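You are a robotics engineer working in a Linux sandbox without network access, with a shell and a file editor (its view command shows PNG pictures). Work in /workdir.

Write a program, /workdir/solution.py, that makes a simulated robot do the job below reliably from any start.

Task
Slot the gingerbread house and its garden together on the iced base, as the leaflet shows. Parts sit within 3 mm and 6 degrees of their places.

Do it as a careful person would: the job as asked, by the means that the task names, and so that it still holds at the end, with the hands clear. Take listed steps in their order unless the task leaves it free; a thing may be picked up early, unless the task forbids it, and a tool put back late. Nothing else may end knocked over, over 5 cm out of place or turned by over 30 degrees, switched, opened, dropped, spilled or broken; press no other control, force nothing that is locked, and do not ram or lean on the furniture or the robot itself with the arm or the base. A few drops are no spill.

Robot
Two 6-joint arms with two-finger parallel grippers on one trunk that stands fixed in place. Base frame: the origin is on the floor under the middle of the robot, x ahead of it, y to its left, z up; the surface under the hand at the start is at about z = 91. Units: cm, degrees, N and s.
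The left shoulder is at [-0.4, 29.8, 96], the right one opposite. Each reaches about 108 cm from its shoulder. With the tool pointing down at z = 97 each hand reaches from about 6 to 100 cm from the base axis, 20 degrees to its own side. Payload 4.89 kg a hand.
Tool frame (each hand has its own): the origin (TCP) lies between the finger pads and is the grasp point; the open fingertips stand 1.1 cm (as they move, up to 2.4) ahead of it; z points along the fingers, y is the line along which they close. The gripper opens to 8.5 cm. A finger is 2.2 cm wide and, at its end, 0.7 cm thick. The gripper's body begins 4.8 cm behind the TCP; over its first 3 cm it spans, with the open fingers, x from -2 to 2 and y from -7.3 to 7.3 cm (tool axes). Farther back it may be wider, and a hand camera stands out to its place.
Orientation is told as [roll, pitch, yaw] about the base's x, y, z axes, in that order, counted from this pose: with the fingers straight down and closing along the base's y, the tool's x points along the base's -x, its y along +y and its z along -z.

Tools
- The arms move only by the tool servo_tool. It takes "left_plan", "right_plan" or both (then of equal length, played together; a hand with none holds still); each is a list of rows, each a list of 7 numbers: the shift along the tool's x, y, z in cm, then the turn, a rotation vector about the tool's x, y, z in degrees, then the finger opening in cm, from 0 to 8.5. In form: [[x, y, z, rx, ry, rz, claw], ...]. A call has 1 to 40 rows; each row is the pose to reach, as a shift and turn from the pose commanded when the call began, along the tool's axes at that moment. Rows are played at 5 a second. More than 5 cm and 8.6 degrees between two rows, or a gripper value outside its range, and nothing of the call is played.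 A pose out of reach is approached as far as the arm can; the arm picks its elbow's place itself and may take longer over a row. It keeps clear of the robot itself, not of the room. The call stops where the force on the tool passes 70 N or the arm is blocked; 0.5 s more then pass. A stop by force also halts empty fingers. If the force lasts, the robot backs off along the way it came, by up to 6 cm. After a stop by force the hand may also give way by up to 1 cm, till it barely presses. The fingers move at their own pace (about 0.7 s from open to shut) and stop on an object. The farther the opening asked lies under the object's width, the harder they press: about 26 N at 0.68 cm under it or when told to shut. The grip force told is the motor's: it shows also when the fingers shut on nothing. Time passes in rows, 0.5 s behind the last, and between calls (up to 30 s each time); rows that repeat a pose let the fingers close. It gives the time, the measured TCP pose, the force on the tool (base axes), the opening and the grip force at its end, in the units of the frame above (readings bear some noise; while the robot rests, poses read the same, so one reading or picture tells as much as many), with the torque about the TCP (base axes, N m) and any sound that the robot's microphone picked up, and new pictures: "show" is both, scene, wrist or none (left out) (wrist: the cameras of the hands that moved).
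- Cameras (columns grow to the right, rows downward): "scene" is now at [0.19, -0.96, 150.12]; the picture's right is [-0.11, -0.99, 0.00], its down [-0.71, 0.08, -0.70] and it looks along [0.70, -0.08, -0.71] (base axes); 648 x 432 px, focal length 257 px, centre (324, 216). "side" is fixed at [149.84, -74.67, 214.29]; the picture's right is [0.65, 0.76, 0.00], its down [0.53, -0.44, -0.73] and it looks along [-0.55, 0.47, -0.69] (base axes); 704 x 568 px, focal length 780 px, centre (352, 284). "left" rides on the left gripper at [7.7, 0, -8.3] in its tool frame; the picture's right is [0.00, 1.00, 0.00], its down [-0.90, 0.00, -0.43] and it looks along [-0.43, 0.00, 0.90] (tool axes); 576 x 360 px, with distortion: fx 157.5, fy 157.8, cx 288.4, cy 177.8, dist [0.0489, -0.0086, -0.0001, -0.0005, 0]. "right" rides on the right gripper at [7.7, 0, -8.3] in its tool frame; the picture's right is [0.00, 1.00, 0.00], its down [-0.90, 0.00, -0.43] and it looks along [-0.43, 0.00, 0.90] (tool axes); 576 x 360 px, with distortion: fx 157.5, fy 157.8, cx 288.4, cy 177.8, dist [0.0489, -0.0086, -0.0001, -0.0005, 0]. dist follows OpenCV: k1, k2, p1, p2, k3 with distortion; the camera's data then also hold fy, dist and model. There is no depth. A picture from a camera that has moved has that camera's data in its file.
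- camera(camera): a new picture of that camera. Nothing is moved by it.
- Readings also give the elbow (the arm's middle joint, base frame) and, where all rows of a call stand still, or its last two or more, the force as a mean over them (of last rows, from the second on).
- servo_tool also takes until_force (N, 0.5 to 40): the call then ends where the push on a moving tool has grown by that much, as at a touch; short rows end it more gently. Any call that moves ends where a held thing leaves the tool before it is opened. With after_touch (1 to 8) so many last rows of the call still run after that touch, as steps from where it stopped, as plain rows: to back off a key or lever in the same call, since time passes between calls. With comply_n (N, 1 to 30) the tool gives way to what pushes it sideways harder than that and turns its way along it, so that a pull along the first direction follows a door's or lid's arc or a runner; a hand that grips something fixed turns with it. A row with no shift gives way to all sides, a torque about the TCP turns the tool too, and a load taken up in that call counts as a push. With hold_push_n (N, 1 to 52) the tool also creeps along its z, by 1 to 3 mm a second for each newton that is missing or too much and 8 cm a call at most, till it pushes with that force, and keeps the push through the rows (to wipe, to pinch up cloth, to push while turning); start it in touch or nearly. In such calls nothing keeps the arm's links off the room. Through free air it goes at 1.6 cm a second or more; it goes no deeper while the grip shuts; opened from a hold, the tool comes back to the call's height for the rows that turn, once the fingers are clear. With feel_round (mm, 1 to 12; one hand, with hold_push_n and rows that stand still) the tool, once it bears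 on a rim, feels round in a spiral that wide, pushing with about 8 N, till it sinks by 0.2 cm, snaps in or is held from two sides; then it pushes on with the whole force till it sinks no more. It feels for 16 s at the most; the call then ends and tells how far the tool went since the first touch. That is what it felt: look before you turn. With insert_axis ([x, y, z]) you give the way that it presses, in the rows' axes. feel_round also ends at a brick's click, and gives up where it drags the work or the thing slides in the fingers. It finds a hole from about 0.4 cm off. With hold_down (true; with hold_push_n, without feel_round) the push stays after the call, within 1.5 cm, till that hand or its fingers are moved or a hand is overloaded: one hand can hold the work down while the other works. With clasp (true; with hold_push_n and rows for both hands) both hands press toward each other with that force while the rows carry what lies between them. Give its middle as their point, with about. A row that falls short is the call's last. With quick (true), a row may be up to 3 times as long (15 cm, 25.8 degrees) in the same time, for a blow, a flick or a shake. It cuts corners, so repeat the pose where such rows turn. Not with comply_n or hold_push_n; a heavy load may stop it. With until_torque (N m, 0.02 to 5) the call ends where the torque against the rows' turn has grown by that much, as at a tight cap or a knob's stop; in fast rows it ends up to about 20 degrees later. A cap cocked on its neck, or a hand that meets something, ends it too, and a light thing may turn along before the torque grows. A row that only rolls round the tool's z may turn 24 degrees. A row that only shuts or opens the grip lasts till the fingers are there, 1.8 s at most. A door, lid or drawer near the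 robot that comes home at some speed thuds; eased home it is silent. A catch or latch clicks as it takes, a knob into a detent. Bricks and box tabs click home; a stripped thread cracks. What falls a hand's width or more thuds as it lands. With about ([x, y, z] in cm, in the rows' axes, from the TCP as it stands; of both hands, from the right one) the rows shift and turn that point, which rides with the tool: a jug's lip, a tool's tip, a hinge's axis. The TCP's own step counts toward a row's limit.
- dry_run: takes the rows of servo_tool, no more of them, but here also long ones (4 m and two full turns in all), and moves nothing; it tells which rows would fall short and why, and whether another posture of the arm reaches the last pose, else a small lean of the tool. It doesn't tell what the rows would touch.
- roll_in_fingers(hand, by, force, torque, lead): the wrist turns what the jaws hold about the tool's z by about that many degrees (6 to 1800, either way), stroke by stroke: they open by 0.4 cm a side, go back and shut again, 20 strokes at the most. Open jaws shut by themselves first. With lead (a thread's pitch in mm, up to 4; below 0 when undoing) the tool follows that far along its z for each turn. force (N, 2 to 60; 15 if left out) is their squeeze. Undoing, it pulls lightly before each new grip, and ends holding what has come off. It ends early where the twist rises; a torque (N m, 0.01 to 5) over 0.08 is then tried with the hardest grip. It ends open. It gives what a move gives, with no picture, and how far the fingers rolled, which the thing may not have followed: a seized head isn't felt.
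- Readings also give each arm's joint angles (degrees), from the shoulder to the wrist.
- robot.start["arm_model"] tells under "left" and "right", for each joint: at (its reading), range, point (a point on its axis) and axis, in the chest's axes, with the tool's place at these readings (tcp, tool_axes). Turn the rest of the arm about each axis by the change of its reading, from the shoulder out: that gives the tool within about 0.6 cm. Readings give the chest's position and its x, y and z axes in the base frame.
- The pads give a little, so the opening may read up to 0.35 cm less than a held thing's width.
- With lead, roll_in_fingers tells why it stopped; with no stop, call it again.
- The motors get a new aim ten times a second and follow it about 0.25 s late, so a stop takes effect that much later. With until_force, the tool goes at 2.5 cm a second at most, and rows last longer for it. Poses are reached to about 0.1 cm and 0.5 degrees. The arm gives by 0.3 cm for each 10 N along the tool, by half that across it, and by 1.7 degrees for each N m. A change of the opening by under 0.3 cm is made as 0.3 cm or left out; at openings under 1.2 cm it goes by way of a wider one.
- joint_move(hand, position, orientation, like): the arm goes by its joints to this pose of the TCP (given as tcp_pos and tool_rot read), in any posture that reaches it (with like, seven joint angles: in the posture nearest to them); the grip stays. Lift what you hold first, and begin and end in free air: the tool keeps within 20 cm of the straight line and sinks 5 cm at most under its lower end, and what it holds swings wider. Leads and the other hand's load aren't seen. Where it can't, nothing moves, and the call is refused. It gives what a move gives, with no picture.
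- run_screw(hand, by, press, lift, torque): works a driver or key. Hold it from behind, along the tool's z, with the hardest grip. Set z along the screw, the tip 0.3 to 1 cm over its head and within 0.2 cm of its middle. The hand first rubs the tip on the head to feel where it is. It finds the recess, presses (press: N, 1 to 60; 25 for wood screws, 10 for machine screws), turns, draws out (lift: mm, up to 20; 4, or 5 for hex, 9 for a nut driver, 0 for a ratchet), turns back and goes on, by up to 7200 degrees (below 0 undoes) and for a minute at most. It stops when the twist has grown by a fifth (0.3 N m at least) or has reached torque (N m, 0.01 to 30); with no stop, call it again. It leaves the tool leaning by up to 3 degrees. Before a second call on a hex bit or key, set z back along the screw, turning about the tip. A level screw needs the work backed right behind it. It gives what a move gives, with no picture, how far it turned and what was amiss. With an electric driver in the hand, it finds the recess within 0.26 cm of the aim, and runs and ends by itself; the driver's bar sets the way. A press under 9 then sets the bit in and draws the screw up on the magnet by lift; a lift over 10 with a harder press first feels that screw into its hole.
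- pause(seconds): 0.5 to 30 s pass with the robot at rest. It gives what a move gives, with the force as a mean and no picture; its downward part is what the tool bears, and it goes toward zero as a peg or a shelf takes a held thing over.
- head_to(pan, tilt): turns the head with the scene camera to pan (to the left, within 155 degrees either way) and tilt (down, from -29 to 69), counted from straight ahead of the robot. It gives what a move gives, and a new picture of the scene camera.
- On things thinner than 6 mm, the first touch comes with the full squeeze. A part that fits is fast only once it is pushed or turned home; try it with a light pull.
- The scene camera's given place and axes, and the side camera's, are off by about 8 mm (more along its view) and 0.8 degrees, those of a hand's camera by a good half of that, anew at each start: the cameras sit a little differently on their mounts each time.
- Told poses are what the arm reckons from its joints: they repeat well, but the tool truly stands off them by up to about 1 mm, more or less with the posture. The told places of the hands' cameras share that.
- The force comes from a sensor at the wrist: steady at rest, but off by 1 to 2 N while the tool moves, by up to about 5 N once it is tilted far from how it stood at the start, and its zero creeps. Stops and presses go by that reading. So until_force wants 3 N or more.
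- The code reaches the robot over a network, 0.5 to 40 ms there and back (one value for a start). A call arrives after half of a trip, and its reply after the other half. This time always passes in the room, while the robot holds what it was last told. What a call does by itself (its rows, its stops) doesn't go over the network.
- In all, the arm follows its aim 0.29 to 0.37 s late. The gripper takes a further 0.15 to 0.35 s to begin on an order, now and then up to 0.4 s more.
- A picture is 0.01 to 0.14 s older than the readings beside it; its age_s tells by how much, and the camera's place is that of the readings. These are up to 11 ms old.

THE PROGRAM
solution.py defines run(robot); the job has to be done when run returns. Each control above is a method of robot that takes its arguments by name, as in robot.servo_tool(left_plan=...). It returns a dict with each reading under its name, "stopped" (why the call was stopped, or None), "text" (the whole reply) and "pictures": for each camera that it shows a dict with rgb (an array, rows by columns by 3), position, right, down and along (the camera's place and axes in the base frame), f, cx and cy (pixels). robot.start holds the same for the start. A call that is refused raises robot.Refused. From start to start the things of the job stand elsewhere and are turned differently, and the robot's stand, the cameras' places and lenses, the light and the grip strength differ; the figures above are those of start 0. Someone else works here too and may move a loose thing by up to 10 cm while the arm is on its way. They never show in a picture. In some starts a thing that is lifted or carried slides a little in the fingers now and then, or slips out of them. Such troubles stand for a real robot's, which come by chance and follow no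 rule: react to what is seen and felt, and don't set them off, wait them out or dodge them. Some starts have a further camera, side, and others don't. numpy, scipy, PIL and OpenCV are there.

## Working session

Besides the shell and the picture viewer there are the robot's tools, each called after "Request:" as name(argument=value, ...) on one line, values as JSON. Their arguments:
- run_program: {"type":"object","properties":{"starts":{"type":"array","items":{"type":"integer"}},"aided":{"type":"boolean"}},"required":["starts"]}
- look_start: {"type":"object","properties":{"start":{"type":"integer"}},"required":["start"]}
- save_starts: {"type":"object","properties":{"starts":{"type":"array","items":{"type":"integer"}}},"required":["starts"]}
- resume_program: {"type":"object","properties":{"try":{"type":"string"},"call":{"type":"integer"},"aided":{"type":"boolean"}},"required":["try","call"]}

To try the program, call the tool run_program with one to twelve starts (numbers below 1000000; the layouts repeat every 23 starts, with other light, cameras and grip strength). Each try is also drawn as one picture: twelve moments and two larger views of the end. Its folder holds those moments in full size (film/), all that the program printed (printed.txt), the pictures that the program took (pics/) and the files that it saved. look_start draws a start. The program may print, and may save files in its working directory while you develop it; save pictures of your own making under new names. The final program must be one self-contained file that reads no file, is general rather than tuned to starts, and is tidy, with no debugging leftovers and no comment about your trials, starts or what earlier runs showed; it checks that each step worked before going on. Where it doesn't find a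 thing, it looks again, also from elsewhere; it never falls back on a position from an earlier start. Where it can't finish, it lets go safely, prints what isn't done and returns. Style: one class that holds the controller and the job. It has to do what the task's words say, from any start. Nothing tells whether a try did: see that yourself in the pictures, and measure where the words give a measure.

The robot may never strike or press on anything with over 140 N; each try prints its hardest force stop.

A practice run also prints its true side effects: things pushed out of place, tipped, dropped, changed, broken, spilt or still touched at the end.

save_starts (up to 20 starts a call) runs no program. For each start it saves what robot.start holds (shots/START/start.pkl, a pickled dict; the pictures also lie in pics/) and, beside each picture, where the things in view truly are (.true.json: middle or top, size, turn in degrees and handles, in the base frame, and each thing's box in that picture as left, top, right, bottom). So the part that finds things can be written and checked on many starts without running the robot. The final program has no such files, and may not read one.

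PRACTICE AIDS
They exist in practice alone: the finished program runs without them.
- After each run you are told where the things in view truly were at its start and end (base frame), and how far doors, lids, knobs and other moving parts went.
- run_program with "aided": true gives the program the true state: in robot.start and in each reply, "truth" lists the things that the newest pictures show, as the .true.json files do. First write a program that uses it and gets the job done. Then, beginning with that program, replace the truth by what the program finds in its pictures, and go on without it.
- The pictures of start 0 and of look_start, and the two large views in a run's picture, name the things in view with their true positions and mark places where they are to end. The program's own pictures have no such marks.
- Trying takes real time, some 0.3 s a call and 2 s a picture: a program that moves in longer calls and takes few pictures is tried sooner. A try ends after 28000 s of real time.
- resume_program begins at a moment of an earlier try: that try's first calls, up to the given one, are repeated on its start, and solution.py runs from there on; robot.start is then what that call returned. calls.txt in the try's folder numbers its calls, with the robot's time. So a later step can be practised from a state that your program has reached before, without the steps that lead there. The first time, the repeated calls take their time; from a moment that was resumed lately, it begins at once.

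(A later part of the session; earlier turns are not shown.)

Request:
run_program(starts=[69,85,68,70,72,73,74,76,77,78,79,80])

```text
start 69: the program ran to its end; ended at 3097 s after 926 calls; force stops 0; side effects: none; picture: runs/042_start69/film.png
truly, at the start (base frame, cm): iced base middle [52.3, 0.2, 93.4], turned 46.0 degrees; window gable middle [75.8, 28.3, 99.1], turned -86.0 degrees; door gable middle [71.3, 28.0, 99.1], turned -86.0 degrees; gingerbread wall middle [66.8, 27.7, 95.5], turned -86.0 degrees; gingerbread roof middle [46.6, 26.1, 93.5], turned -97.0 degrees; gingerbread wall middle [62.3, 27.4, 95.5], turned -86.0 degrees; gingerbread roof middle [52.2, -37.9, 93.5], turned -70.0 degrees; candy stick middle [62.4, -27.7, 93.6], turned 4.0 degrees; lower tree half middle [75.4, -21.8, 96.9], turned -86.0 degrees; lower tree half middle [76.1, -31.8, 96.9], turned -86.0 degrees; pointed tree half middle [79.6, -21.6, 97.4], turned -86.0 degrees; pointed tree half middle [80.3, -31.6, 97.4], turned -86.0 degrees; gingerbread fence middle [71.2, -22.1, 94.8], turned -86.0 degrees; gingerbread fence middle [71.9, -32.1, 94.8], turned -86.0 degrees; red lollipop middle [81.2, 6.3, 94.2], turned 178.0 degrees; yellow lollipop middle [48.7, -25.5, 92.5], turned 42.0 degrees
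truly, at the end (base frame, cm): iced base middle [52.3, 0.2, 93.4], turned 46.0 degrees; window gable middle [42.9, 2.8, 100.0], turned 46.0 degrees; door gable middle [49.4, -3.4, 100.0], turned 46.0 degrees; gingerbread wall middle [49.7, 3.3, 97.6], turned 136.0 degrees; gingerbread roof middle [43.1, -3.4, 104.0], turned 46.0 degrees; gingerbread wall middle [42.7, -3.9, 97.6], turned 136.0 degrees; gingerbread roof middle [49.3, 2.9, 104.0], turned 46.0 degrees; candy stick middle [46.1, -0.2, 107.3], turned -134.0 degrees; lower tree half middle [54.8, 10.9, 97.8], turned 46.0 degrees; lower tree half middle [62.1, 4.0, 97.8], turned 46.0 degrees; pointed tree half middle [54.8, 10.8, 99.5], turned 136.0 degrees; pointed tree half middle [62.0, 4.0, 99.5], turned 136.0 degrees; gingerbread fence middle [51.8, -13.5, 95.7], turned 46.0 degrees; gingerbread fence middle [59.7, -5.4, 95.7], turned 46.0 degrees; red lollipop middle [50.4, -9.8, 96.6], turned 152.0 degrees; yellow lollipop middle [55.9, -4.0, 96.6], turned 177.0 degrees
The house and its garden are complete.
cpu 383

start 85: the program ran to its end; ended at 2646 s after 749 calls; force stops 0; side effects: none; picture: runs/042_start85/film.png
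truly, at the start (base frame, cm): iced base middle [53.0, 13.6, 93.4], turned 2.0 degrees; window gable middle [77.7, 36.4, 99.1], turned -92.0 degrees; door gable middle [73.2, 36.5, 99.1], turned -92.0 degrees; gingerbread wall middle [68.7, 36.7, 95.5], turned -92.0 degrees; gingerbread roof middle [42.8, 38.6, 93.0], turned -16.0 degrees; gingerbread wall middle [64.2, 36.8, 95.5], turned -92.0 degrees; gingerbread roof middle [48.1, -20.3, 93.5], turned -50.0 degrees; candy stick middle [59.0, -18.0, 93.6], turned -2.0 degrees; lower tree half middle [72.6, -13.5, 96.9], turned -92.0 degrees; lower tree half middle [72.2, -23.5, 96.9], turned -92.0 degrees; pointed tree half middle [76.8, -13.6, 97.4], turned -92.0 degrees; pointed tree half middle [76.4, -23.6, 97.4], turned -92.0 degrees; gingerbread fence middle [68.4, -13.3, 94.8], turned -92.0 degrees; gingerbread fence middle [68.0, -23.3, 94.8], turned -92.0 degrees; red lollipop middle [75.7, -6.1, 93.0], turned 137.0 degrees; yellow lollipop middle [45.2, -1.9, 92.4], turned -64.0 degrees
truly, at the end (base frame, cm): iced base middle [53.0, 13.6, 93.4], turned 2.0 degrees; window gable middle [48.2, 22.0, 100.0], turned 2.0 degrees; door gable middle [48.5, 12.9, 100.0], turned 2.0 degrees; gingerbread wall middle [53.3, 17.6, 97.6], turned 92.0 degrees; gingerbread roof middle [52.8, 17.7, 104.0], turned -178.0 degrees; gingerbread wall middle [43.4, 17.2, 97.6], turned 92.0 degrees; gingerbread roof middle [43.9, 17.2, 104.0], turned -178.0 degrees; candy stick middle [48.3, 17.5, 107.3], turned -178.0 degrees; lower tree half middle [62.3, 19.5, 97.8], turned 2.0 degrees; lower tree half middle [62.6, 9.5, 97.8], turned 2.0 degrees; pointed tree half middle [62.3, 19.4, 99.5], turned 92.0 degrees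; pointed tree half middle [62.7, 9.5, 99.5], turned 92.0 degrees; gingerbread fence middle [43.2, 4.1, 95.7], turned 3.0 degrees; gingerbread fence middle [54.5, 4.5, 95.7], turned 2.0 degrees; red lollipop middle [44.7, 7.8, 96.6], turned -117.0 degrees; yellow lollipop middle [52.8, 8.1, 96.6], turned -106.0 degrees
The house and its garden are complete.
cpu 267

start 68: the program ran to its end; ended at 2840 s after 802 calls; force stops 0; side effects: none; picture: runs/042_start68/film.png
truly, at the start (base frame, cm): iced base middle [64.8, 3.4, 93.4], turned 88.0 degrees; window gable middle [72.7, 32.5, 99.1], turned -92.0 degrees; door gable middle [68.2, 32.6, 99.1], turned -92.0 degrees; gingerbread wall middle [63.7, 32.8, 95.5], turned -92.0 degrees; gingerbread roof middle [48.7, 40.9, 93.5], turned -167.0 degrees; gingerbread wall middle [59.2, 32.9, 95.5], turned -92.0 degrees; gingerbread roof middle [40.9, -23.1, 93.5], turned 145.0 degrees; candy stick middle [54.2, -22.0, 93.6], turned -2.0 degrees; lower tree half middle [67.7, -17.4, 96.9], turned -92.0 degrees; lower tree half middle [67.5, -27.4, 96.9], turned -92.0 degrees; pointed tree half middle [71.9, -17.5, 97.4], turned -92.0 degrees; pointed tree half middle [71.7, -27.5, 97.4], turned -92.0 degrees; gingerbread fence middle [63.5, -17.3, 94.8], turned -92.0 degrees; gingerbread fence middle [63.3, -27.3, 94.8], turned -92.0 degrees; red lollipop middle [47.1, 11.6, 93.0], turned -9.0 degrees; yellow lollipop middle [40.9, -6.7, 92.5], turned -140.0 degrees
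truly, at the end (base frame, cm): iced base middle [64.8, 3.4, 93.4], turned 88.0 degrees; window gable middle [56.2, -0.8, 100.0], turned 88.0 degrees; door gable middle [65.2, -1.2, 100.0], turned 88.0 degrees; gingerbread wall middle [60.9, 4.0, 97.6], turned 178.0 degrees; gingerbread roof middle [60.8, 3.4, 104.0], turned 88.0 degrees; gingerbread wall middle [60.5, -6.0, 97.6], turned 178.0 degrees; gingerbread roof middle [60.5, -5.5, 104.0], turned 88.0 degrees; candy stick middle [60.6, -1.0, 107.3], turned -92.0 degrees; lower tree half middle [59.8, 13.1, 97.8], turned 88.0 degrees; lower tree half middle [69.7, 12.6, 97.8], turned 87.0 degrees; pointed tree half middle [59.7, 13.0, 99.5], turned 178.0 degrees; pointed tree half middle [69.7, 12.6, 99.5], turned 177.0 degrees; gingerbread fence middle [73.6, -7.1, 95.7], turned 88.0 degrees; gingerbread fence middle [74.1, 4.0, 95.7], turned 87.0 degrees; red lollipop middle [70.0, -5.3, 96.6], turned -141.0 degrees; yellow lollipop middle [70.3, 2.7, 96.6], turned 3.0 degrees
The house and its garden are complete.
cpu 327

start 70: the program ran to its end; ended at 3167 s after 888 calls; force stops 0; side effects: none; picture: runs/042_start70/film.png
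truly, at the start (base frame, cm): iced base middle [65.8, 7.9, 93.4], turned -88.0 degrees; window gable middle [84.9, 34.3, 99.1], turned -87.0 degrees; door gable middle [80.4, 34.1, 99.1], turned -87.0 degrees; gingerbread wall middle [75.9, 33.8, 95.5], turned -87.0 degrees; gingerbread roof middle [56.7, 30.2, 93.5], turned -76.0 degrees; gingerbread wall middle [71.4, 33.6, 95.5], turned -87.0 degrees; gingerbread roof middle [57.1, -22.8, 93.4], turned 60.0 degrees; candy stick middle [71.1, -21.5, 93.6], turned 3.0 degrees; lower tree half middle [84.2, -15.8, 96.9], turned -87.0 degrees; lower tree half middle [84.8, -25.8, 96.9], turned -87.0 degrees; pointed tree half middle [88.4, -15.6, 97.4], turned -87.0 degrees; pointed tree half middle [89.0, -25.5, 97.4], turned -87.0 degrees; gingerbread fence middle [80.0, -16.0, 94.8], turned -87.0 degrees; gingerbread fence middle [80.6, -26.0, 94.8], turned -87.0 degrees; red lollipop middle [88.3, -7.8, 93.0], turned 52.0 degrees; yellow lollipop middle [81.2, -7.7, 93.0], turned 8.0 degrees
truly, at the end (base frame, cm): iced base middle [65.8, 7.9, 93.4], turned -88.0 degrees; window gable middle [74.1, 12.7, 100.0], turned -88.0 degrees; door gable middle [65.1, 12.4, 100.0], turned -88.0 degrees; gingerbread wall middle [69.7, 7.5, 97.6], turned 2.0 degrees; gingerbread roof middle [69.5, 17.0, 104.0], turned 92.0 degrees; gingerbread wall middle [69.4, 17.5, 97.6], turned 2.0 degrees; gingerbread roof middle [69.8, 8.1, 104.0], turned 92.0 degrees; candy stick middle [69.6, 12.5, 107.3], turned 92.0 degrees; lower tree half middle [71.5, -1.5, 97.8], turned -88.0 degrees; lower tree half middle [61.5, -1.8, 97.8], turned -88.0 degrees; pointed tree half middle [71.4, -1.5, 99.5], turned -178.0 degrees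; pointed tree half middle [61.5, -1.7, 99.5], turned 1.0 degrees; gingerbread fence middle [56.3, 17.7, 95.7], turned 92.0 degrees; gingerbread fence middle [56.5, 6.5, 95.7], turned -88.0 degrees; red lollipop middle [60.0, 16.2, 96.6], turned 38.0 degrees; yellow lollipop middle [60.3, 8.1, 96.6], turned 135.0 degrees
The house and its garden are complete.
cpu 534

start 72: the program ran to its end; ended at 2695 s after 779 calls; force stops 0; side effects: none; picture: runs/042_start72/film.png
truly, at the start (base frame, cm): iced base middle [44.4, 17.0, 93.2], turned 113.0 degrees; window gable middle [82.6, 37.8, 99.1], turned -99.0 degrees; door gable middle [78.1, 38.5, 99.1], turned -99.0 degrees; gingerbread wall middle [73.7, 39.1, 95.5], turned -99.0 degrees; gingerbread roof middle [57.2, 46.8, 93.5], turned 141.0 degrees; gingerbread wall middle [69.2, 39.8, 95.5], turned -99.0 degrees; gingerbread roof middle [44.0, -11.9, 93.5], turned -127.0 degrees; candy stick middle [57.7, -14.1, 93.6], turned -9.0 degrees; lower tree half middle [71.7, -11.1, 96.9], turned -99.0 degrees; lower tree half middle [70.2, -21.0, 96.9], turned -99.0 degrees; pointed tree half middle [75.9, -11.7, 97.4], turned -99.0 degrees; pointed tree half middle [74.4, -21.6, 97.4], turned -99.0 degrees; gingerbread fence middle [67.6, -10.5, 94.8], turned -99.0 degrees; gingerbread fence middle [66.1, -20.4, 94.8], turned -99.0 degrees; red lollipop middle [68.5, 8.3, 93.0], turned 156.0 degrees; yellow lollipop middle [73.9, -1.2, 93.0], turned -123.0 degrees
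truly, at the end (base frame, cm): iced base middle [44.3, 17.0, 93.2], turned 113.0 degrees; window gable middle [37.8, 9.5, 99.5], turned 113.0 degrees; door gable middle [46.1, 13.0, 99.9], turned 113.0 degrees; gingerbread wall middle [40.2, 16.0, 97.1], turned -157.0 degrees; gingerbread roof middle [40.0, 15.4, 103.5], turned 110.0 degrees; gingerbread wall middle [43.9, 6.7, 97.4], turned -157.0 degrees; gingerbread roof middle [43.3, 7.2, 103.8], turned 115.0 degrees; candy stick middle [41.7, 11.4, 107.0], turned -67.0 degrees; lower tree half middle [35.3, 23.6, 97.0], turned 113.0 degrees; lower tree half middle [44.4, 27.4, 97.5], turned 113.0 degrees; pointed tree half middle [35.2, 23.7, 98.7], turned -157.0 degrees; pointed tree half middle [44.4, 27.4, 99.2], turned -157.0 degrees; gingerbread fence middle [56.5, 11.2, 96.2], turned 112.0 degrees; gingerbread fence middle [52.3, 21.6, 95.9], turned 113.0 degrees; red lollipop middle [52.3, 11.5, 96.9], turned -77.0 degrees; yellow lollipop middle [49.1, 18.8, 96.6], turned -104.0 degrees
The house and its garden are complete.
cpu 372

start 73: the program ran to its end; ended at 2718 s after 761 calls; force stops 0; side effects: none; picture: runs/042_start73/film.png
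truly, at the start (base frame, cm): iced base middle [53.4, 13.4, 93.4], turned -29.0 degrees; window gable middle [81.1, 37.2, 99.1], turned -92.0 degrees; door gable middle [76.6, 37.3, 99.1], turned -92.0 degrees; gingerbread wall middle [72.1, 37.5, 95.5], turned -92.0 degrees; gingerbread roof middle [57.0, 41.7, 93.5], turned 50.0 degrees; gingerbread wall middle [67.6, 37.6, 95.5], turned -92.0 degrees; gingerbread roof middle [50.5, -24.4, 93.5], turned 175.0 degrees; candy stick middle [62.3, -17.2, 93.6], turned -2.0 degrees; lower tree half middle [75.9, -12.7, 96.9], turned -92.0 degrees; lower tree half middle [75.5, -22.7, 96.9], turned -92.0 degrees; pointed tree half middle [80.1, -12.8, 97.4], turned -92.0 degrees; pointed tree half middle [79.7, -22.8, 97.4], turned -92.0 degrees; gingerbread fence middle [71.7, -12.5, 94.8], turned -92.0 degrees; gingerbread fence middle [71.3, -22.5, 94.8], turned -92.0 degrees; red lollipop middle [82.7, -5.9, 92.6], turned -66.0 degrees; yellow lollipop middle [78.2, 6.1, 93.0], turned -67.0 degrees
truly, at the end (base frame, cm): iced base middle [53.4, 13.4, 93.4], turned -29.0 degrees; window gable middle [53.7, 22.9, 100.0], turned -29.0 degrees; door gable middle [49.2, 15.1, 100.0], turned -29.0 degrees; gingerbread wall middle [55.9, 16.5, 97.6], turned 61.0 degrees; gingerbread roof middle [55.3, 16.8, 104.0], turned 151.0 degrees; gingerbread wall middle [47.1, 21.5, 97.6], turned 61.0 degrees; gingerbread roof middle [47.6, 21.2, 104.0], turned 151.0 degrees; candy stick middle [51.5, 19.1, 107.3], turned 151.0 degrees; lower tree half middle [64.4, 13.5, 97.8], turned -29.0 degrees; lower tree half middle [59.5, 4.8, 97.8], turned -30.0 degrees; pointed tree half middle [64.3, 13.4, 99.5], turned -119.0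 degrees; pointed tree half middle [59.4, 4.8, 99.5], turned 61.0 degrees; gingerbread fence middle [40.1, 10.3, 95.7], turned -30.0 degrees; gingerbread fence middle [49.9, 4.8, 95.7], turned -29.0 degrees; red lollipop middle [43.3, 12.7, 96.6], turned -42.0 degrees; yellow lollipop middle [50.2, 8.8, 96.6], turned -170.0 degrees
The house and its garden are complete.
cpu 318

start 74: the program ran to its end; ended at 2895 s after 804 calls; force stops 0; side effects: none; picture: runs/042_start74/film.png
truly, at the start (base frame, cm): iced base middle [52.1, 9.6, 93.4], turned -82.0 degrees; window gable middle [67.1, 37.3, 99.1], turned -79.0 degrees; door gable middle [62.7, 36.5, 99.1], turned -79.0 degrees; gingerbread wall middle [58.2, 35.6, 95.5], turned -79.0 degrees; gingerbread roof middle [40.0, 33.8, 93.5], turned 64.0 degrees; gingerbread wall middle [53.8, 34.8, 95.5], turned -79.0 degrees; gingerbread roof middle [45.6, -18.9, 93.4], turned -25.0 degrees; candy stick middle [60.8, -19.9, 93.6], turned 11.0 degrees; lower tree half middle [73.0, -12.5, 96.9], turned -79.0 degrees; lower tree half middle [74.8, -22.3, 96.9], turned -79.0 degrees; pointed tree half middle [77.1, -11.7, 97.4], turned -79.0 degrees; pointed tree half middle [79.0, -21.5, 97.4], turned -79.0 degrees; gingerbread fence middle [68.9, -13.3, 94.8], turned -79.0 degrees; gingerbread fence middle [70.7, -23.1, 94.8], turned -79.0 degrees; red lollipop middle [59.6, -11.2, 93.0], turned 51.0 degrees; yellow lollipop middle [54.0, -33.6, 92.6], turned -25.0 degrees
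truly, at the end (base frame, cm): iced base middle [52.1, 9.6, 93.4], turned -82.0 degrees; window gable middle [59.9, 15.2, 100.0], turned -82.0 degrees; door gable middle [51.0, 14.0, 100.0], turned -82.0 degrees; gingerbread wall middle [56.1, 9.6, 97.6], turned 8.0 degrees; gingerbread roof middle [56.1, 10.2, 104.0], turned -82.0 degrees; gingerbread wall middle [54.7, 19.5, 97.6], turned 8.0 degrees; gingerbread roof middle [54.8, 19.0, 104.0], turned -82.0 degrees; candy stick middle [55.4, 14.6, 107.3], turned 98.0 degrees; lower tree half middle [58.9, 0.9, 97.8], turned -82.0 degrees; lower tree half middle [48.9, -0.5, 97.8], turned -82.0 degrees; pointed tree half middle [58.8, 0.9, 99.5], turned 8.0 degrees; pointed tree half middle [48.9, -0.5, 99.5], turned 8.0 degrees; gingerbread fence middle [41.6, 18.3, 95.7], turned -82.0 degrees; gingerbread fence middle [43.1, 7.3, 95.7], turned -82.0 degrees; red lollipop middle [45.5, 17.3, 96.6], turned 94.0 degrees; yellow lollipop middle [46.6, 9.3, 96.6], turned 111.0 degrees
The house and its garden are complete.
cpu 335

start 76: the program ran to its end; ended at 2563 s after 759 calls; force stops 0; side effects: none; picture: runs/042_start76/film.png
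truly, at the start (base frame, cm): iced base middle [48.8, 2.7, 93.4], turned 39.0 degrees; window gable middle [80.8, 29.4, 99.1], turned -92.0 degrees; door gable middle [76.3, 29.6, 99.1], turned -92.0 degrees; gingerbread wall middle [71.8, 29.7, 95.5], turned -92.0 degrees; gingerbread roof middle [57.1, 33.1, 93.5], turned -131.0 degrees; gingerbread wall middle [67.3, 29.9, 95.5], turned -92.0 degrees; gingerbread roof middle [51.5, -30.5, 93.5], turned 105.0 degrees; candy stick middle [61.8, -24.9, 93.6], turned -2.0 degrees; lower tree half middle [75.4, -20.4, 96.9], turned -92.0 degrees; lower tree half middle [75.0, -30.4, 96.9], turned -92.0 degrees; pointed tree half middle [79.6, -20.6, 97.4], turned -92.0 degrees; pointed tree half middle [79.2, -30.6, 97.4], turned -92.0 degrees; gingerbread fence middle [71.2, -20.3, 94.8], turned -92.0 degrees; gingerbread fence middle [70.8, -30.3, 94.8], turned -92.0 degrees; red lollipop middle [83.1, -15.0, 94.2], turned -167.0 degrees; yellow lollipop middle [79.5, 2.9, 93.0], turned 147.0 degrees
truly, at the end (base frame, cm): iced base middle [48.7, 2.7, 93.4], turned 38.0 degrees; window gable middle [39.4, 6.6, 99.4], turned 38.0 degrees; door gable middle [45.0, -0.4, 99.8], turned 38.0 degrees; gingerbread wall middle [46.3, 6.2, 97.4], turned 128.0 degrees; gingerbread roof middle [45.5, 5.8, 103.8], turned -144.0 degrees; gingerbread wall middle [38.5, 0.0, 96.9], turned 128.0 degrees; gingerbread roof middle [38.4, 0.4, 103.3], turned 41.0 degrees; candy stick middle [41.7, 3.2, 106.9], turned -142.0 degrees; lower tree half middle [52.4, 12.9, 97.9], turned 39.0 degrees; lower tree half middle [58.6, 5.2, 98.4], turned 39.0 degrees; pointed tree half middle [52.2, 12.9, 99.7], turned 129.0 degrees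; pointed tree half middle [58.5, 5.2, 100.1], turned 128.0 degrees; gingerbread fence middle [46.3, -10.7, 95.6], turned 38.0 degrees; gingerbread fence middle [55.1, -3.8, 96.1], turned 38.0 degrees; red lollipop middle [45.1, -6.8, 96.4], turned -69.0 degrees; yellow lollipop middle [51.4, -1.9, 96.8], turned -176.0 degrees
The house and its garden are complete.
cpu 265

start 77: the program ran to its end; ended at 2923 s after 817 calls; force stops 0; side effects: none; picture: runs/042_start77/film.png
truly, at the start (base frame, cm): iced base middle [64.7, 15.5, 93.4], turned 87.0 degrees; window gable middle [73.2, 43.5, 99.1], turned -85.0 degrees; door gable middle [68.7, 43.2, 99.1], turned -85.0 degrees; gingerbread wall middle [64.2, 42.8, 95.5], turned -85.0 degrees; gingerbread roof middle [52.9, 40.3, 93.5], turned 7.0 degrees; gingerbread wall middle [59.8, 42.4, 95.5], turned -85.0 degrees; gingerbread roof middle [42.1, -3.6, 93.0], turned -154.0 degrees; candy stick middle [60.8, -12.7, 93.6], turned 5.0 degrees; lower tree half middle [73.7, -6.6, 96.9], turned -85.0 degrees; lower tree half middle [74.6, -16.6, 96.9], turned -85.0 degrees; pointed tree half middle [77.9, -6.3, 97.4], turned -85.0 degrees; pointed tree half middle [78.7, -16.2, 97.4], turned -85.0 degrees; gingerbread fence middle [69.6, -6.9, 94.8], turned -85.0 degrees; gingerbread fence middle [70.4, -16.9, 94.8], turned -85.0 degrees; red lollipop middle [78.5, -24.5, 94.2], turned 119.0 degrees; yellow lollipop middle [48.1, 9.5, 93.0], turned 32.0 degrees
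truly, at the end (base frame, cm): iced base middle [64.7, 15.5, 93.4], turned 87.0 degrees; window gable middle [56.0, 11.4, 100.0], turned 87.0 degrees; door gable middle [65.0, 10.9, 100.0], turned 87.0 degrees; gingerbread wall middle [60.8, 16.2, 97.6], turned 177.0 degrees; gingerbread roof middle [60.9, 15.6, 104.0], turned 87.0 degrees; gingerbread wall middle [60.3, 6.2, 97.6], turned 177.0 degrees; gingerbread roof middle [60.2, 6.7, 104.0], turned 87.0 degrees; candy stick middle [60.5, 11.2, 107.3], turned -93.0 degrees; lower tree half middle [59.8, 25.2, 97.8], turned 87.0 degrees; lower tree half middle [69.8, 24.7, 97.8], turned 87.0 degrees; pointed tree half middle [59.8, 25.2, 99.5], turned 177.0 degrees; pointed tree half middle [69.9, 24.7, 99.5], turned -3.0 degrees; gingerbread fence middle [73.4, 4.9, 95.7], turned 87.0 degrees; gingerbread fence middle [74.0, 16.0, 95.7], turned -93.0 degrees; red lollipop middle [69.7, 6.7, 96.6], turned -116.0 degrees; yellow lollipop middle [70.2, 14.6, 96.6], turned -71.0 degrees
The house and its garden are complete.
cpu 330

start 78: the program ran to its end; ended at 2856 s after 815 calls; force stops 0; side effects: none; picture: runs/042_start78/film.png
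truly, at the start (base frame, cm): iced base middle [43.9, -3.1, 93.3], turned -30.0 degrees; window gable middle [75.7, 23.8, 99.1], turned -90.0 degrees; door gable middle [71.2, 23.8, 99.1], turned -90.0 degrees; gingerbread wall middle [66.7, 23.8, 95.5], turned -90.0 degrees; gingerbread roof middle [43.3, 26.8, 93.3], turned 145.0 degrees; gingerbread wall middle [62.2, 23.9, 95.5], turned -90.0 degrees; gingerbread roof middle [42.8, -30.8, 93.2], turned -180.0 degrees; candy stick middle [58.3, -31.1, 93.6], turned 0.0 degrees; lower tree half middle [71.8, -26.2, 96.9], turned -90.0 degrees; lower tree half middle [71.7, -36.2, 96.9], turned -90.0 degrees; pointed tree half middle [76.0, -26.2, 97.4], turned -90.0 degrees; pointed tree half middle [75.9, -36.2, 97.4], turned -90.0 degrees; gingerbread fence middle [67.6, -26.2, 94.8], turned -90.0 degrees; gingerbread fence middle [67.5, -36.2, 94.8], turned -90.0 degrees; red lollipop middle [65.6, 1.5, 93.0], turned 23.0 degrees; yellow lollipop middle [68.6, -44.4, 94.2], turned -3.0 degrees
truly, at the end (base frame, cm): iced base middle [43.8, -3.1, 93.3], turned -30.0 degrees; window gable middle [43.6, 6.5, 100.0], turned -30.0 degrees; door gable middle [39.1, -1.3, 99.7], turned -30.0 degrees; gingerbread wall middle [45.8, 0.1, 97.7], turned 61.0 degrees; gingerbread roof middle [45.0, 0.4, 104.0], turned -28.0 degrees; gingerbread wall middle [37.1, 5.0, 97.1], turned 61.0 degrees; gingerbread roof middle [37.3, 4.8, 103.5], turned 149.0 degrees; candy stick middle [40.9, 2.5, 107.1], turned 150.0 degrees; lower tree half middle [54.4, -3.0, 98.4], turned -30.0 degrees; lower tree half middle [49.5, -11.7, 98.1], turned -30.0 degrees; pointed tree half middle [54.3, -3.1, 100.1], turned 61.0 degrees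; pointed tree half middle [49.4, -11.7, 99.8], turned 60.0 degrees; gingerbread fence middle [30.3, -6.1, 94.8], turned -30.0 degrees; gingerbread fence middle [40.0, -11.7, 95.4], turned -30.0 degrees; red lollipop middle [33.3, -3.9, 95.9], turned -168.0 degrees; yellow lollipop middle [40.3, -7.8, 96.3], turned 54.0 degrees
The house and its garden are complete.
cpu 347

start 79: the program ran to its end; ended at 2717 s after 794 calls; force stops 0; side effects: none; picture: runs/042_start79/film.png
truly, at the start (base frame, cm): iced base middle [60.6, 6.8, 93.4], turned -158.0 degrees; window gable middle [76.2, 32.9, 99.1], turned -92.0 degrees; door gable middle [71.7, 33.1, 99.1], turned -92.0 degrees; gingerbread wall middle [67.2, 33.2, 95.5], turned -92.0 degrees; gingerbread roof middle [48.3, 42.5, 93.5], turned -46.0 degrees; gingerbread wall middle [62.7, 33.3, 95.5], turned -92.0 degrees; gingerbread roof middle [82.3, -24.2, 93.0], turned 1.0 degrees; candy stick middle [57.8, -21.6, 93.6], turned -2.0 degrees; lower tree half middle [71.3, -16.9, 96.9], turned -92.0 degrees; lower tree half middle [71.0, -26.9, 96.9], turned -92.0 degrees; pointed tree half middle [75.5, -17.1, 97.4], turned -92.0 degrees; pointed tree half middle [75.2, -27.1, 97.4], turned -92.0 degrees; gingerbread fence middle [67.1, -16.8, 94.8], turned -92.0 degrees; gingerbread fence middle [66.8, -26.8, 94.8], turned -92.0 degrees; red lollipop middle [54.1, -29.5, 93.0], turned -69.0 degrees; yellow lollipop middle [54.0, -34.8, 92.5], turned 175.0 degrees
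truly, at the end (base frame, cm): iced base middle [60.6, 6.8, 93.4], turned -158.0 degrees; window gable middle [67.9, 0.6, 100.0], turned -158.0 degrees; door gable middle [64.6, 9.0, 100.0], turned -158.0 degrees; gingerbread wall middle [61.6, 2.9, 97.6], turned -68.0 degrees; gingerbread roof middle [70.4, 6.4, 104.0], turned -158.0 degrees; gingerbread wall middle [70.8, 6.7, 97.6], turned -68.0 degrees; gingerbread roof middle [62.1, 3.1, 104.0], turned 22.0 degrees; candy stick middle [66.3, 4.7, 107.3], turned 22.0 degrees; lower tree half middle [53.8, -1.8, 97.8], turned -158.0 degrees; lower tree half middle [50.1, 7.5, 97.8], turned -158.0 degrees; pointed tree half middle [53.8, -1.8, 99.5], turned -68.0 degrees; pointed tree half middle [50.0, 7.5, 99.5], turned -68.0 degrees; gingerbread fence middle [66.5, 19.1, 95.7], turned -158.0 degrees; gingerbread fence middle [56.2, 14.9, 95.7], turned -158.0 degrees; red lollipop middle [66.4, 15.0, 96.6], turned 73.0 degrees; yellow lollipop middle [59.0, 12.1, 96.6], turned -103.0 degrees
The house and its garden are complete.
cpu 298

start 80: the program ran to its end; ended at 1778 s after 509 calls; force stops 0; side effects: none; picture: runs/042_start80/film.png
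truly, at the start (base frame, cm): iced base middle [49.9, 1.4, 93.4], turned 69.0 degrees; window gable middle [81.4, 29.5, 99.1], turned -91.0 degrees; door gable middle [76.9, 29.6, 99.1], turned -91.0 degrees; gingerbread wall middle [72.4, 29.7, 95.5], turned -91.0 degrees; gingerbread roof middle [49.0, 33.4, 93.3], turned 54.0 degrees; gingerbread wall middle [67.9, 29.8, 95.5], turned -91.0 degrees; gingerbread roof middle [50.0, -26.5, 93.5], turned 30.0 degrees; candy stick middle [63.2, -25.1, 93.6], turned -1.0 degrees; lower tree half middle [76.7, -20.4, 96.9], turned -91.0 degrees; lower tree half middle [76.5, -30.4, 96.9], turned -91.0 degrees; pointed tree half middle [80.9, -20.5, 97.4], turned -91.0 degrees; pointed tree half middle [80.7, -30.5, 97.4], turned -91.0 degrees; gingerbread fence middle [72.5, -20.3, 94.8], turned -91.0 degrees; gingerbread fence middle [72.3, -30.3, 94.8], turned -91.0 degrees; red lollipop middle [84.8, -14.6, 94.2], turned -61.0 degrees; yellow lollipop middle [68.8, -38.5, 94.2], turned 1.0 degrees
truly, at the end (base frame, cm): iced base middle [49.8, 1.5, 93.4], turned 69.0 degrees; window gable middle [39.8, 0.3, 99.3], turned 70.0 degrees; door gable middle [45.7, -1.9, 99.2], turned 69.0 degrees; gingerbread wall middle [72.4, 29.7, 95.5], turned -91.0 degrees; gingerbread roof middle [48.9, 33.4, 93.3], turned 54.0 degrees; gingerbread wall middle [68.0, 29.7, 95.5], turned -92.0 degrees; gingerbread roof middle [50.0, -26.5, 93.5], turned 30.0 degrees; candy stick middle [63.2, -25.1, 93.6], turned -1.0 degrees; lower tree half middle [76.7, -20.4, 96.9], turned -91.0 degrees; lower tree half middle [76.5, -30.4, 96.9], turned -91.0 degrees; pointed tree half middle [80.9, -20.5, 97.4], turned -91.0 degrees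; pointed tree half middle [80.7, -30.5, 97.4], turned -91.0 degrees; gingerbread fence middle [72.5, -20.3, 94.8], turned -91.0 degrees; gingerbread fence middle [72.3, -30.3, 94.8], turned -91.0 degrees; red lollipop middle [84.8, -14.6, 94.2], turned -61.0 degrees; yellow lollipop middle [68.8, -38.5, 94.2], turned 1.0 degrees
Not done: wall 1, wall 2, roof 1, roof 2, candy stick, lower tree half 1, lower tree half 2, pointed tree half 1, pointed tree half 2, red lollipop, yellow lollipop, fence 1, fence 2
cpu 186
```

```bash
cd /workdir && ./tri 042 2>&1 | tail -60
```

```text
== 042_start68 tilt 0.0 801 2805.4 The house and its garden are complete.
598 reach_for yellow NO GRASP; 604 drag yellow right; 636 STOP (left hand): the held thing left the tool; 638 place yellow False lean 0; 638 lower yellow height 5.85; 640 set_down yellow; 660 place yellow False lean 0; 665 set_down yellow; 
== 042_start69 tilt 0.1 925 3062.8 The house and its garden are complete.
563 STOP (right hand): the held thing left the tool; 565 place red False lean 0; 565 lower red height 4.43; 567 set_down red; 606 lower red height 1.15; 618 lower red height 0.90; 658 STOP (right hand): the held thing left the tool; 660 place yellow False lean 0; 660 lower yellow height 5.79; 662 set_down yellow; 713 lower yellow height 1.15; 726 lower yellow height 1.09; 737 lower yellow height 1.13; 749 lower yellow height 1.05; 756 lower yellow height 1.05; 803 ease_home yellow; 908 ease_home red; 
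== 042_start70 tilt 0.0 886 3128.0 The house and its garden are complete.
546 reach_for red NO GRASP; 552 drag red right; 565 place red False lean 15; 572 set_down red; 694 STOP (right hand): the held thing left the tool; 694 place fence 1 False lean 0; 694 lower fence 1 height 5.90; 696 set_down fence 1; 713 take fence 1 left False gap 1.96 grip 0.0 lean 24; 
== 042_start72 tilt 3.2 778 2661.2 The house and its garden are complete.
533 lower PT 2 height 3.61; 762 ease_home candy stick; 
== 042_start73 tilt 0.1 759 2678.6 The house and its garden are complete.
548 place red False lean 15; 554 set_down red; 615 ease_home red; 
== 042_start74 tilt 0.1 803 2859.1 The house and its garden are complete.
355 STOP (right hand): the held thing left the tool; 355 place candy stick False lean 0; 355 lower candy stick height 4.29; 357 set_down candy stick; 568 reach_for red NO GRASP; 574 drag red right; 642 place yellow False lean 15; 648 set_down yellow; 706 ease_home yellow; 
== 042_start76 tilt 3.6 758 2526.9 The house and its garden are complete.
600 lower red height 1.15; 
== 042_start77 tilt 0.0 816 2888.3 The house and its garden are complete.
596 place yellow False lean 30; 602 set_down yellow; 635 place yellow False lean 0; 640 set_down yellow; 703 ease_home yellow; 717 ease_home yellow; 
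== 042_start78 tilt 3.6 814 2821.2 The house and its garden are complete.
322 STOP (left hand): the held thing left the tool; 322 place roof 2 False lean 7; 322 lower roof 2 height 4.45; 324 set_down roof 2; 782 ease_home red; 797 ease_home red; 
== 042_start79 tilt 0.1 793 2682.6 The house and its garden are complete.
550 place red False lean 0; 556 set_down red; 634 STOP (right hand): the held thing left the tool; 636 place yellow False lean 0; 636 lower yellow height 5.27; 638 set_down yellow; 
== 042_start80 tilt 4.3 508 1772.9 Not done: wall 1, wall 2, roof 1, roof 2, candy stick, lower
236 STOP (right hand): the held thing left the tool; 248 place door gable False lean 4; 248 lower door gable height 13.06; 250 set_down door gable; 287 hand_over door gable left -> right (7s); 356 hand_over door gable left -> right (5s); 416 lower wall 1 height 2.54; 425 lower wall 1 height 3.41; 430 place wall 1 False lean 2; 436 set_down wall 1 off rack [0.14 0.05 -0.04 -0.05 0.1 -0.33]; 455 place wall 1 False lean 14; 460 set_down wall 1 off rack [0.07 0.06 -0.03 0.05 -0.11 -0.19]; 467 reach_for wall 1 NO GRASP; 474 reach_for wall 1 NO GRASP; 481 reach_for wall 1 NO GRASP; 488 reach_for wall 1 NO GRASP; 495 reach_for wall 1 NO GRASP; 502 reach_for wall 1 NO GRASP; 508 assemble wall 1 ==== False (45s); 
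== 042_start85 tilt 0.1 748 2610.8 The house and its garden are complete.
349 STOP (left hand): the held thing left the tool; 349 place candy stick False lean 1; 349 lower candy stick height 8.89; 351 set_down candy stick; 
```

```bash
cd /workdir && cat lg lgs tri; wc -l runs/042_start80/log.txt; ls runs/042_start80
```

```text
#!/bin/bash
# lg RUN from to
awk -v a=${2:-0} -v b=${3:-99999} '$1>=a && $1<=b' runs/$1/log.txt | grep -v "recognise_base.* True\|STOP.*touch\|  scan#" | sed 's/  */ /g; s/\[ /[/g; s/^ *\([0-9]*\) [0-9.]*/\1/' | cut -c1-150
#!/bin/bash
./lg "$@" | grep -v "align\|set_fingers\|travel.*FAILED\|measure_held.*True\|way_in\| tumble\|find_stick" | sed 's/lower tree half/LT/; s/pointed tree half/PT/; s/recognise/rec/; s/ joints \[[^]]*\]//' | cut -c1-110
#!/bin/bash
# tri RUNPREFIX : triage
for d in runs/$1_*; do r=$(basename $d); echo "== $r tilt $(grep 'calibrate right' $d/log.txt | awk '{print $NF}' | head -1) $(tail -1 $d/log.txt | awk '{print $1,$2}') $(head -1 $d/printed.txt | cut -c1-60)"
./lg $r | grep "STOP\|SHORT\|REFUSED\|EXCEPT\|set_down\|drag\|assemble.*False\|take.*False\|place .* False\|NO GRASP\|ease_home\|hand_over\|lower.*height \([1-9]\|0\.[4-9]\)" | sed 's/ joints.*//; s/off place.*//; s/ F \[.*//; s/stopped in row [0-9]* //; s/; the commanded.*//; s/lower tree half/LT/; s/pointed tree half/PT/; s/ lollipop//; s/ mid.*//' | cut -c1-70 | tr '\n' ';' | sed 's/ *;/; /g'; echo; done
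201 runs/042_start80/log.txt
calls.txt
film
film.png
log.txt
pics
printed.txt
snaps.pkl
solution.py
states.pkl
```

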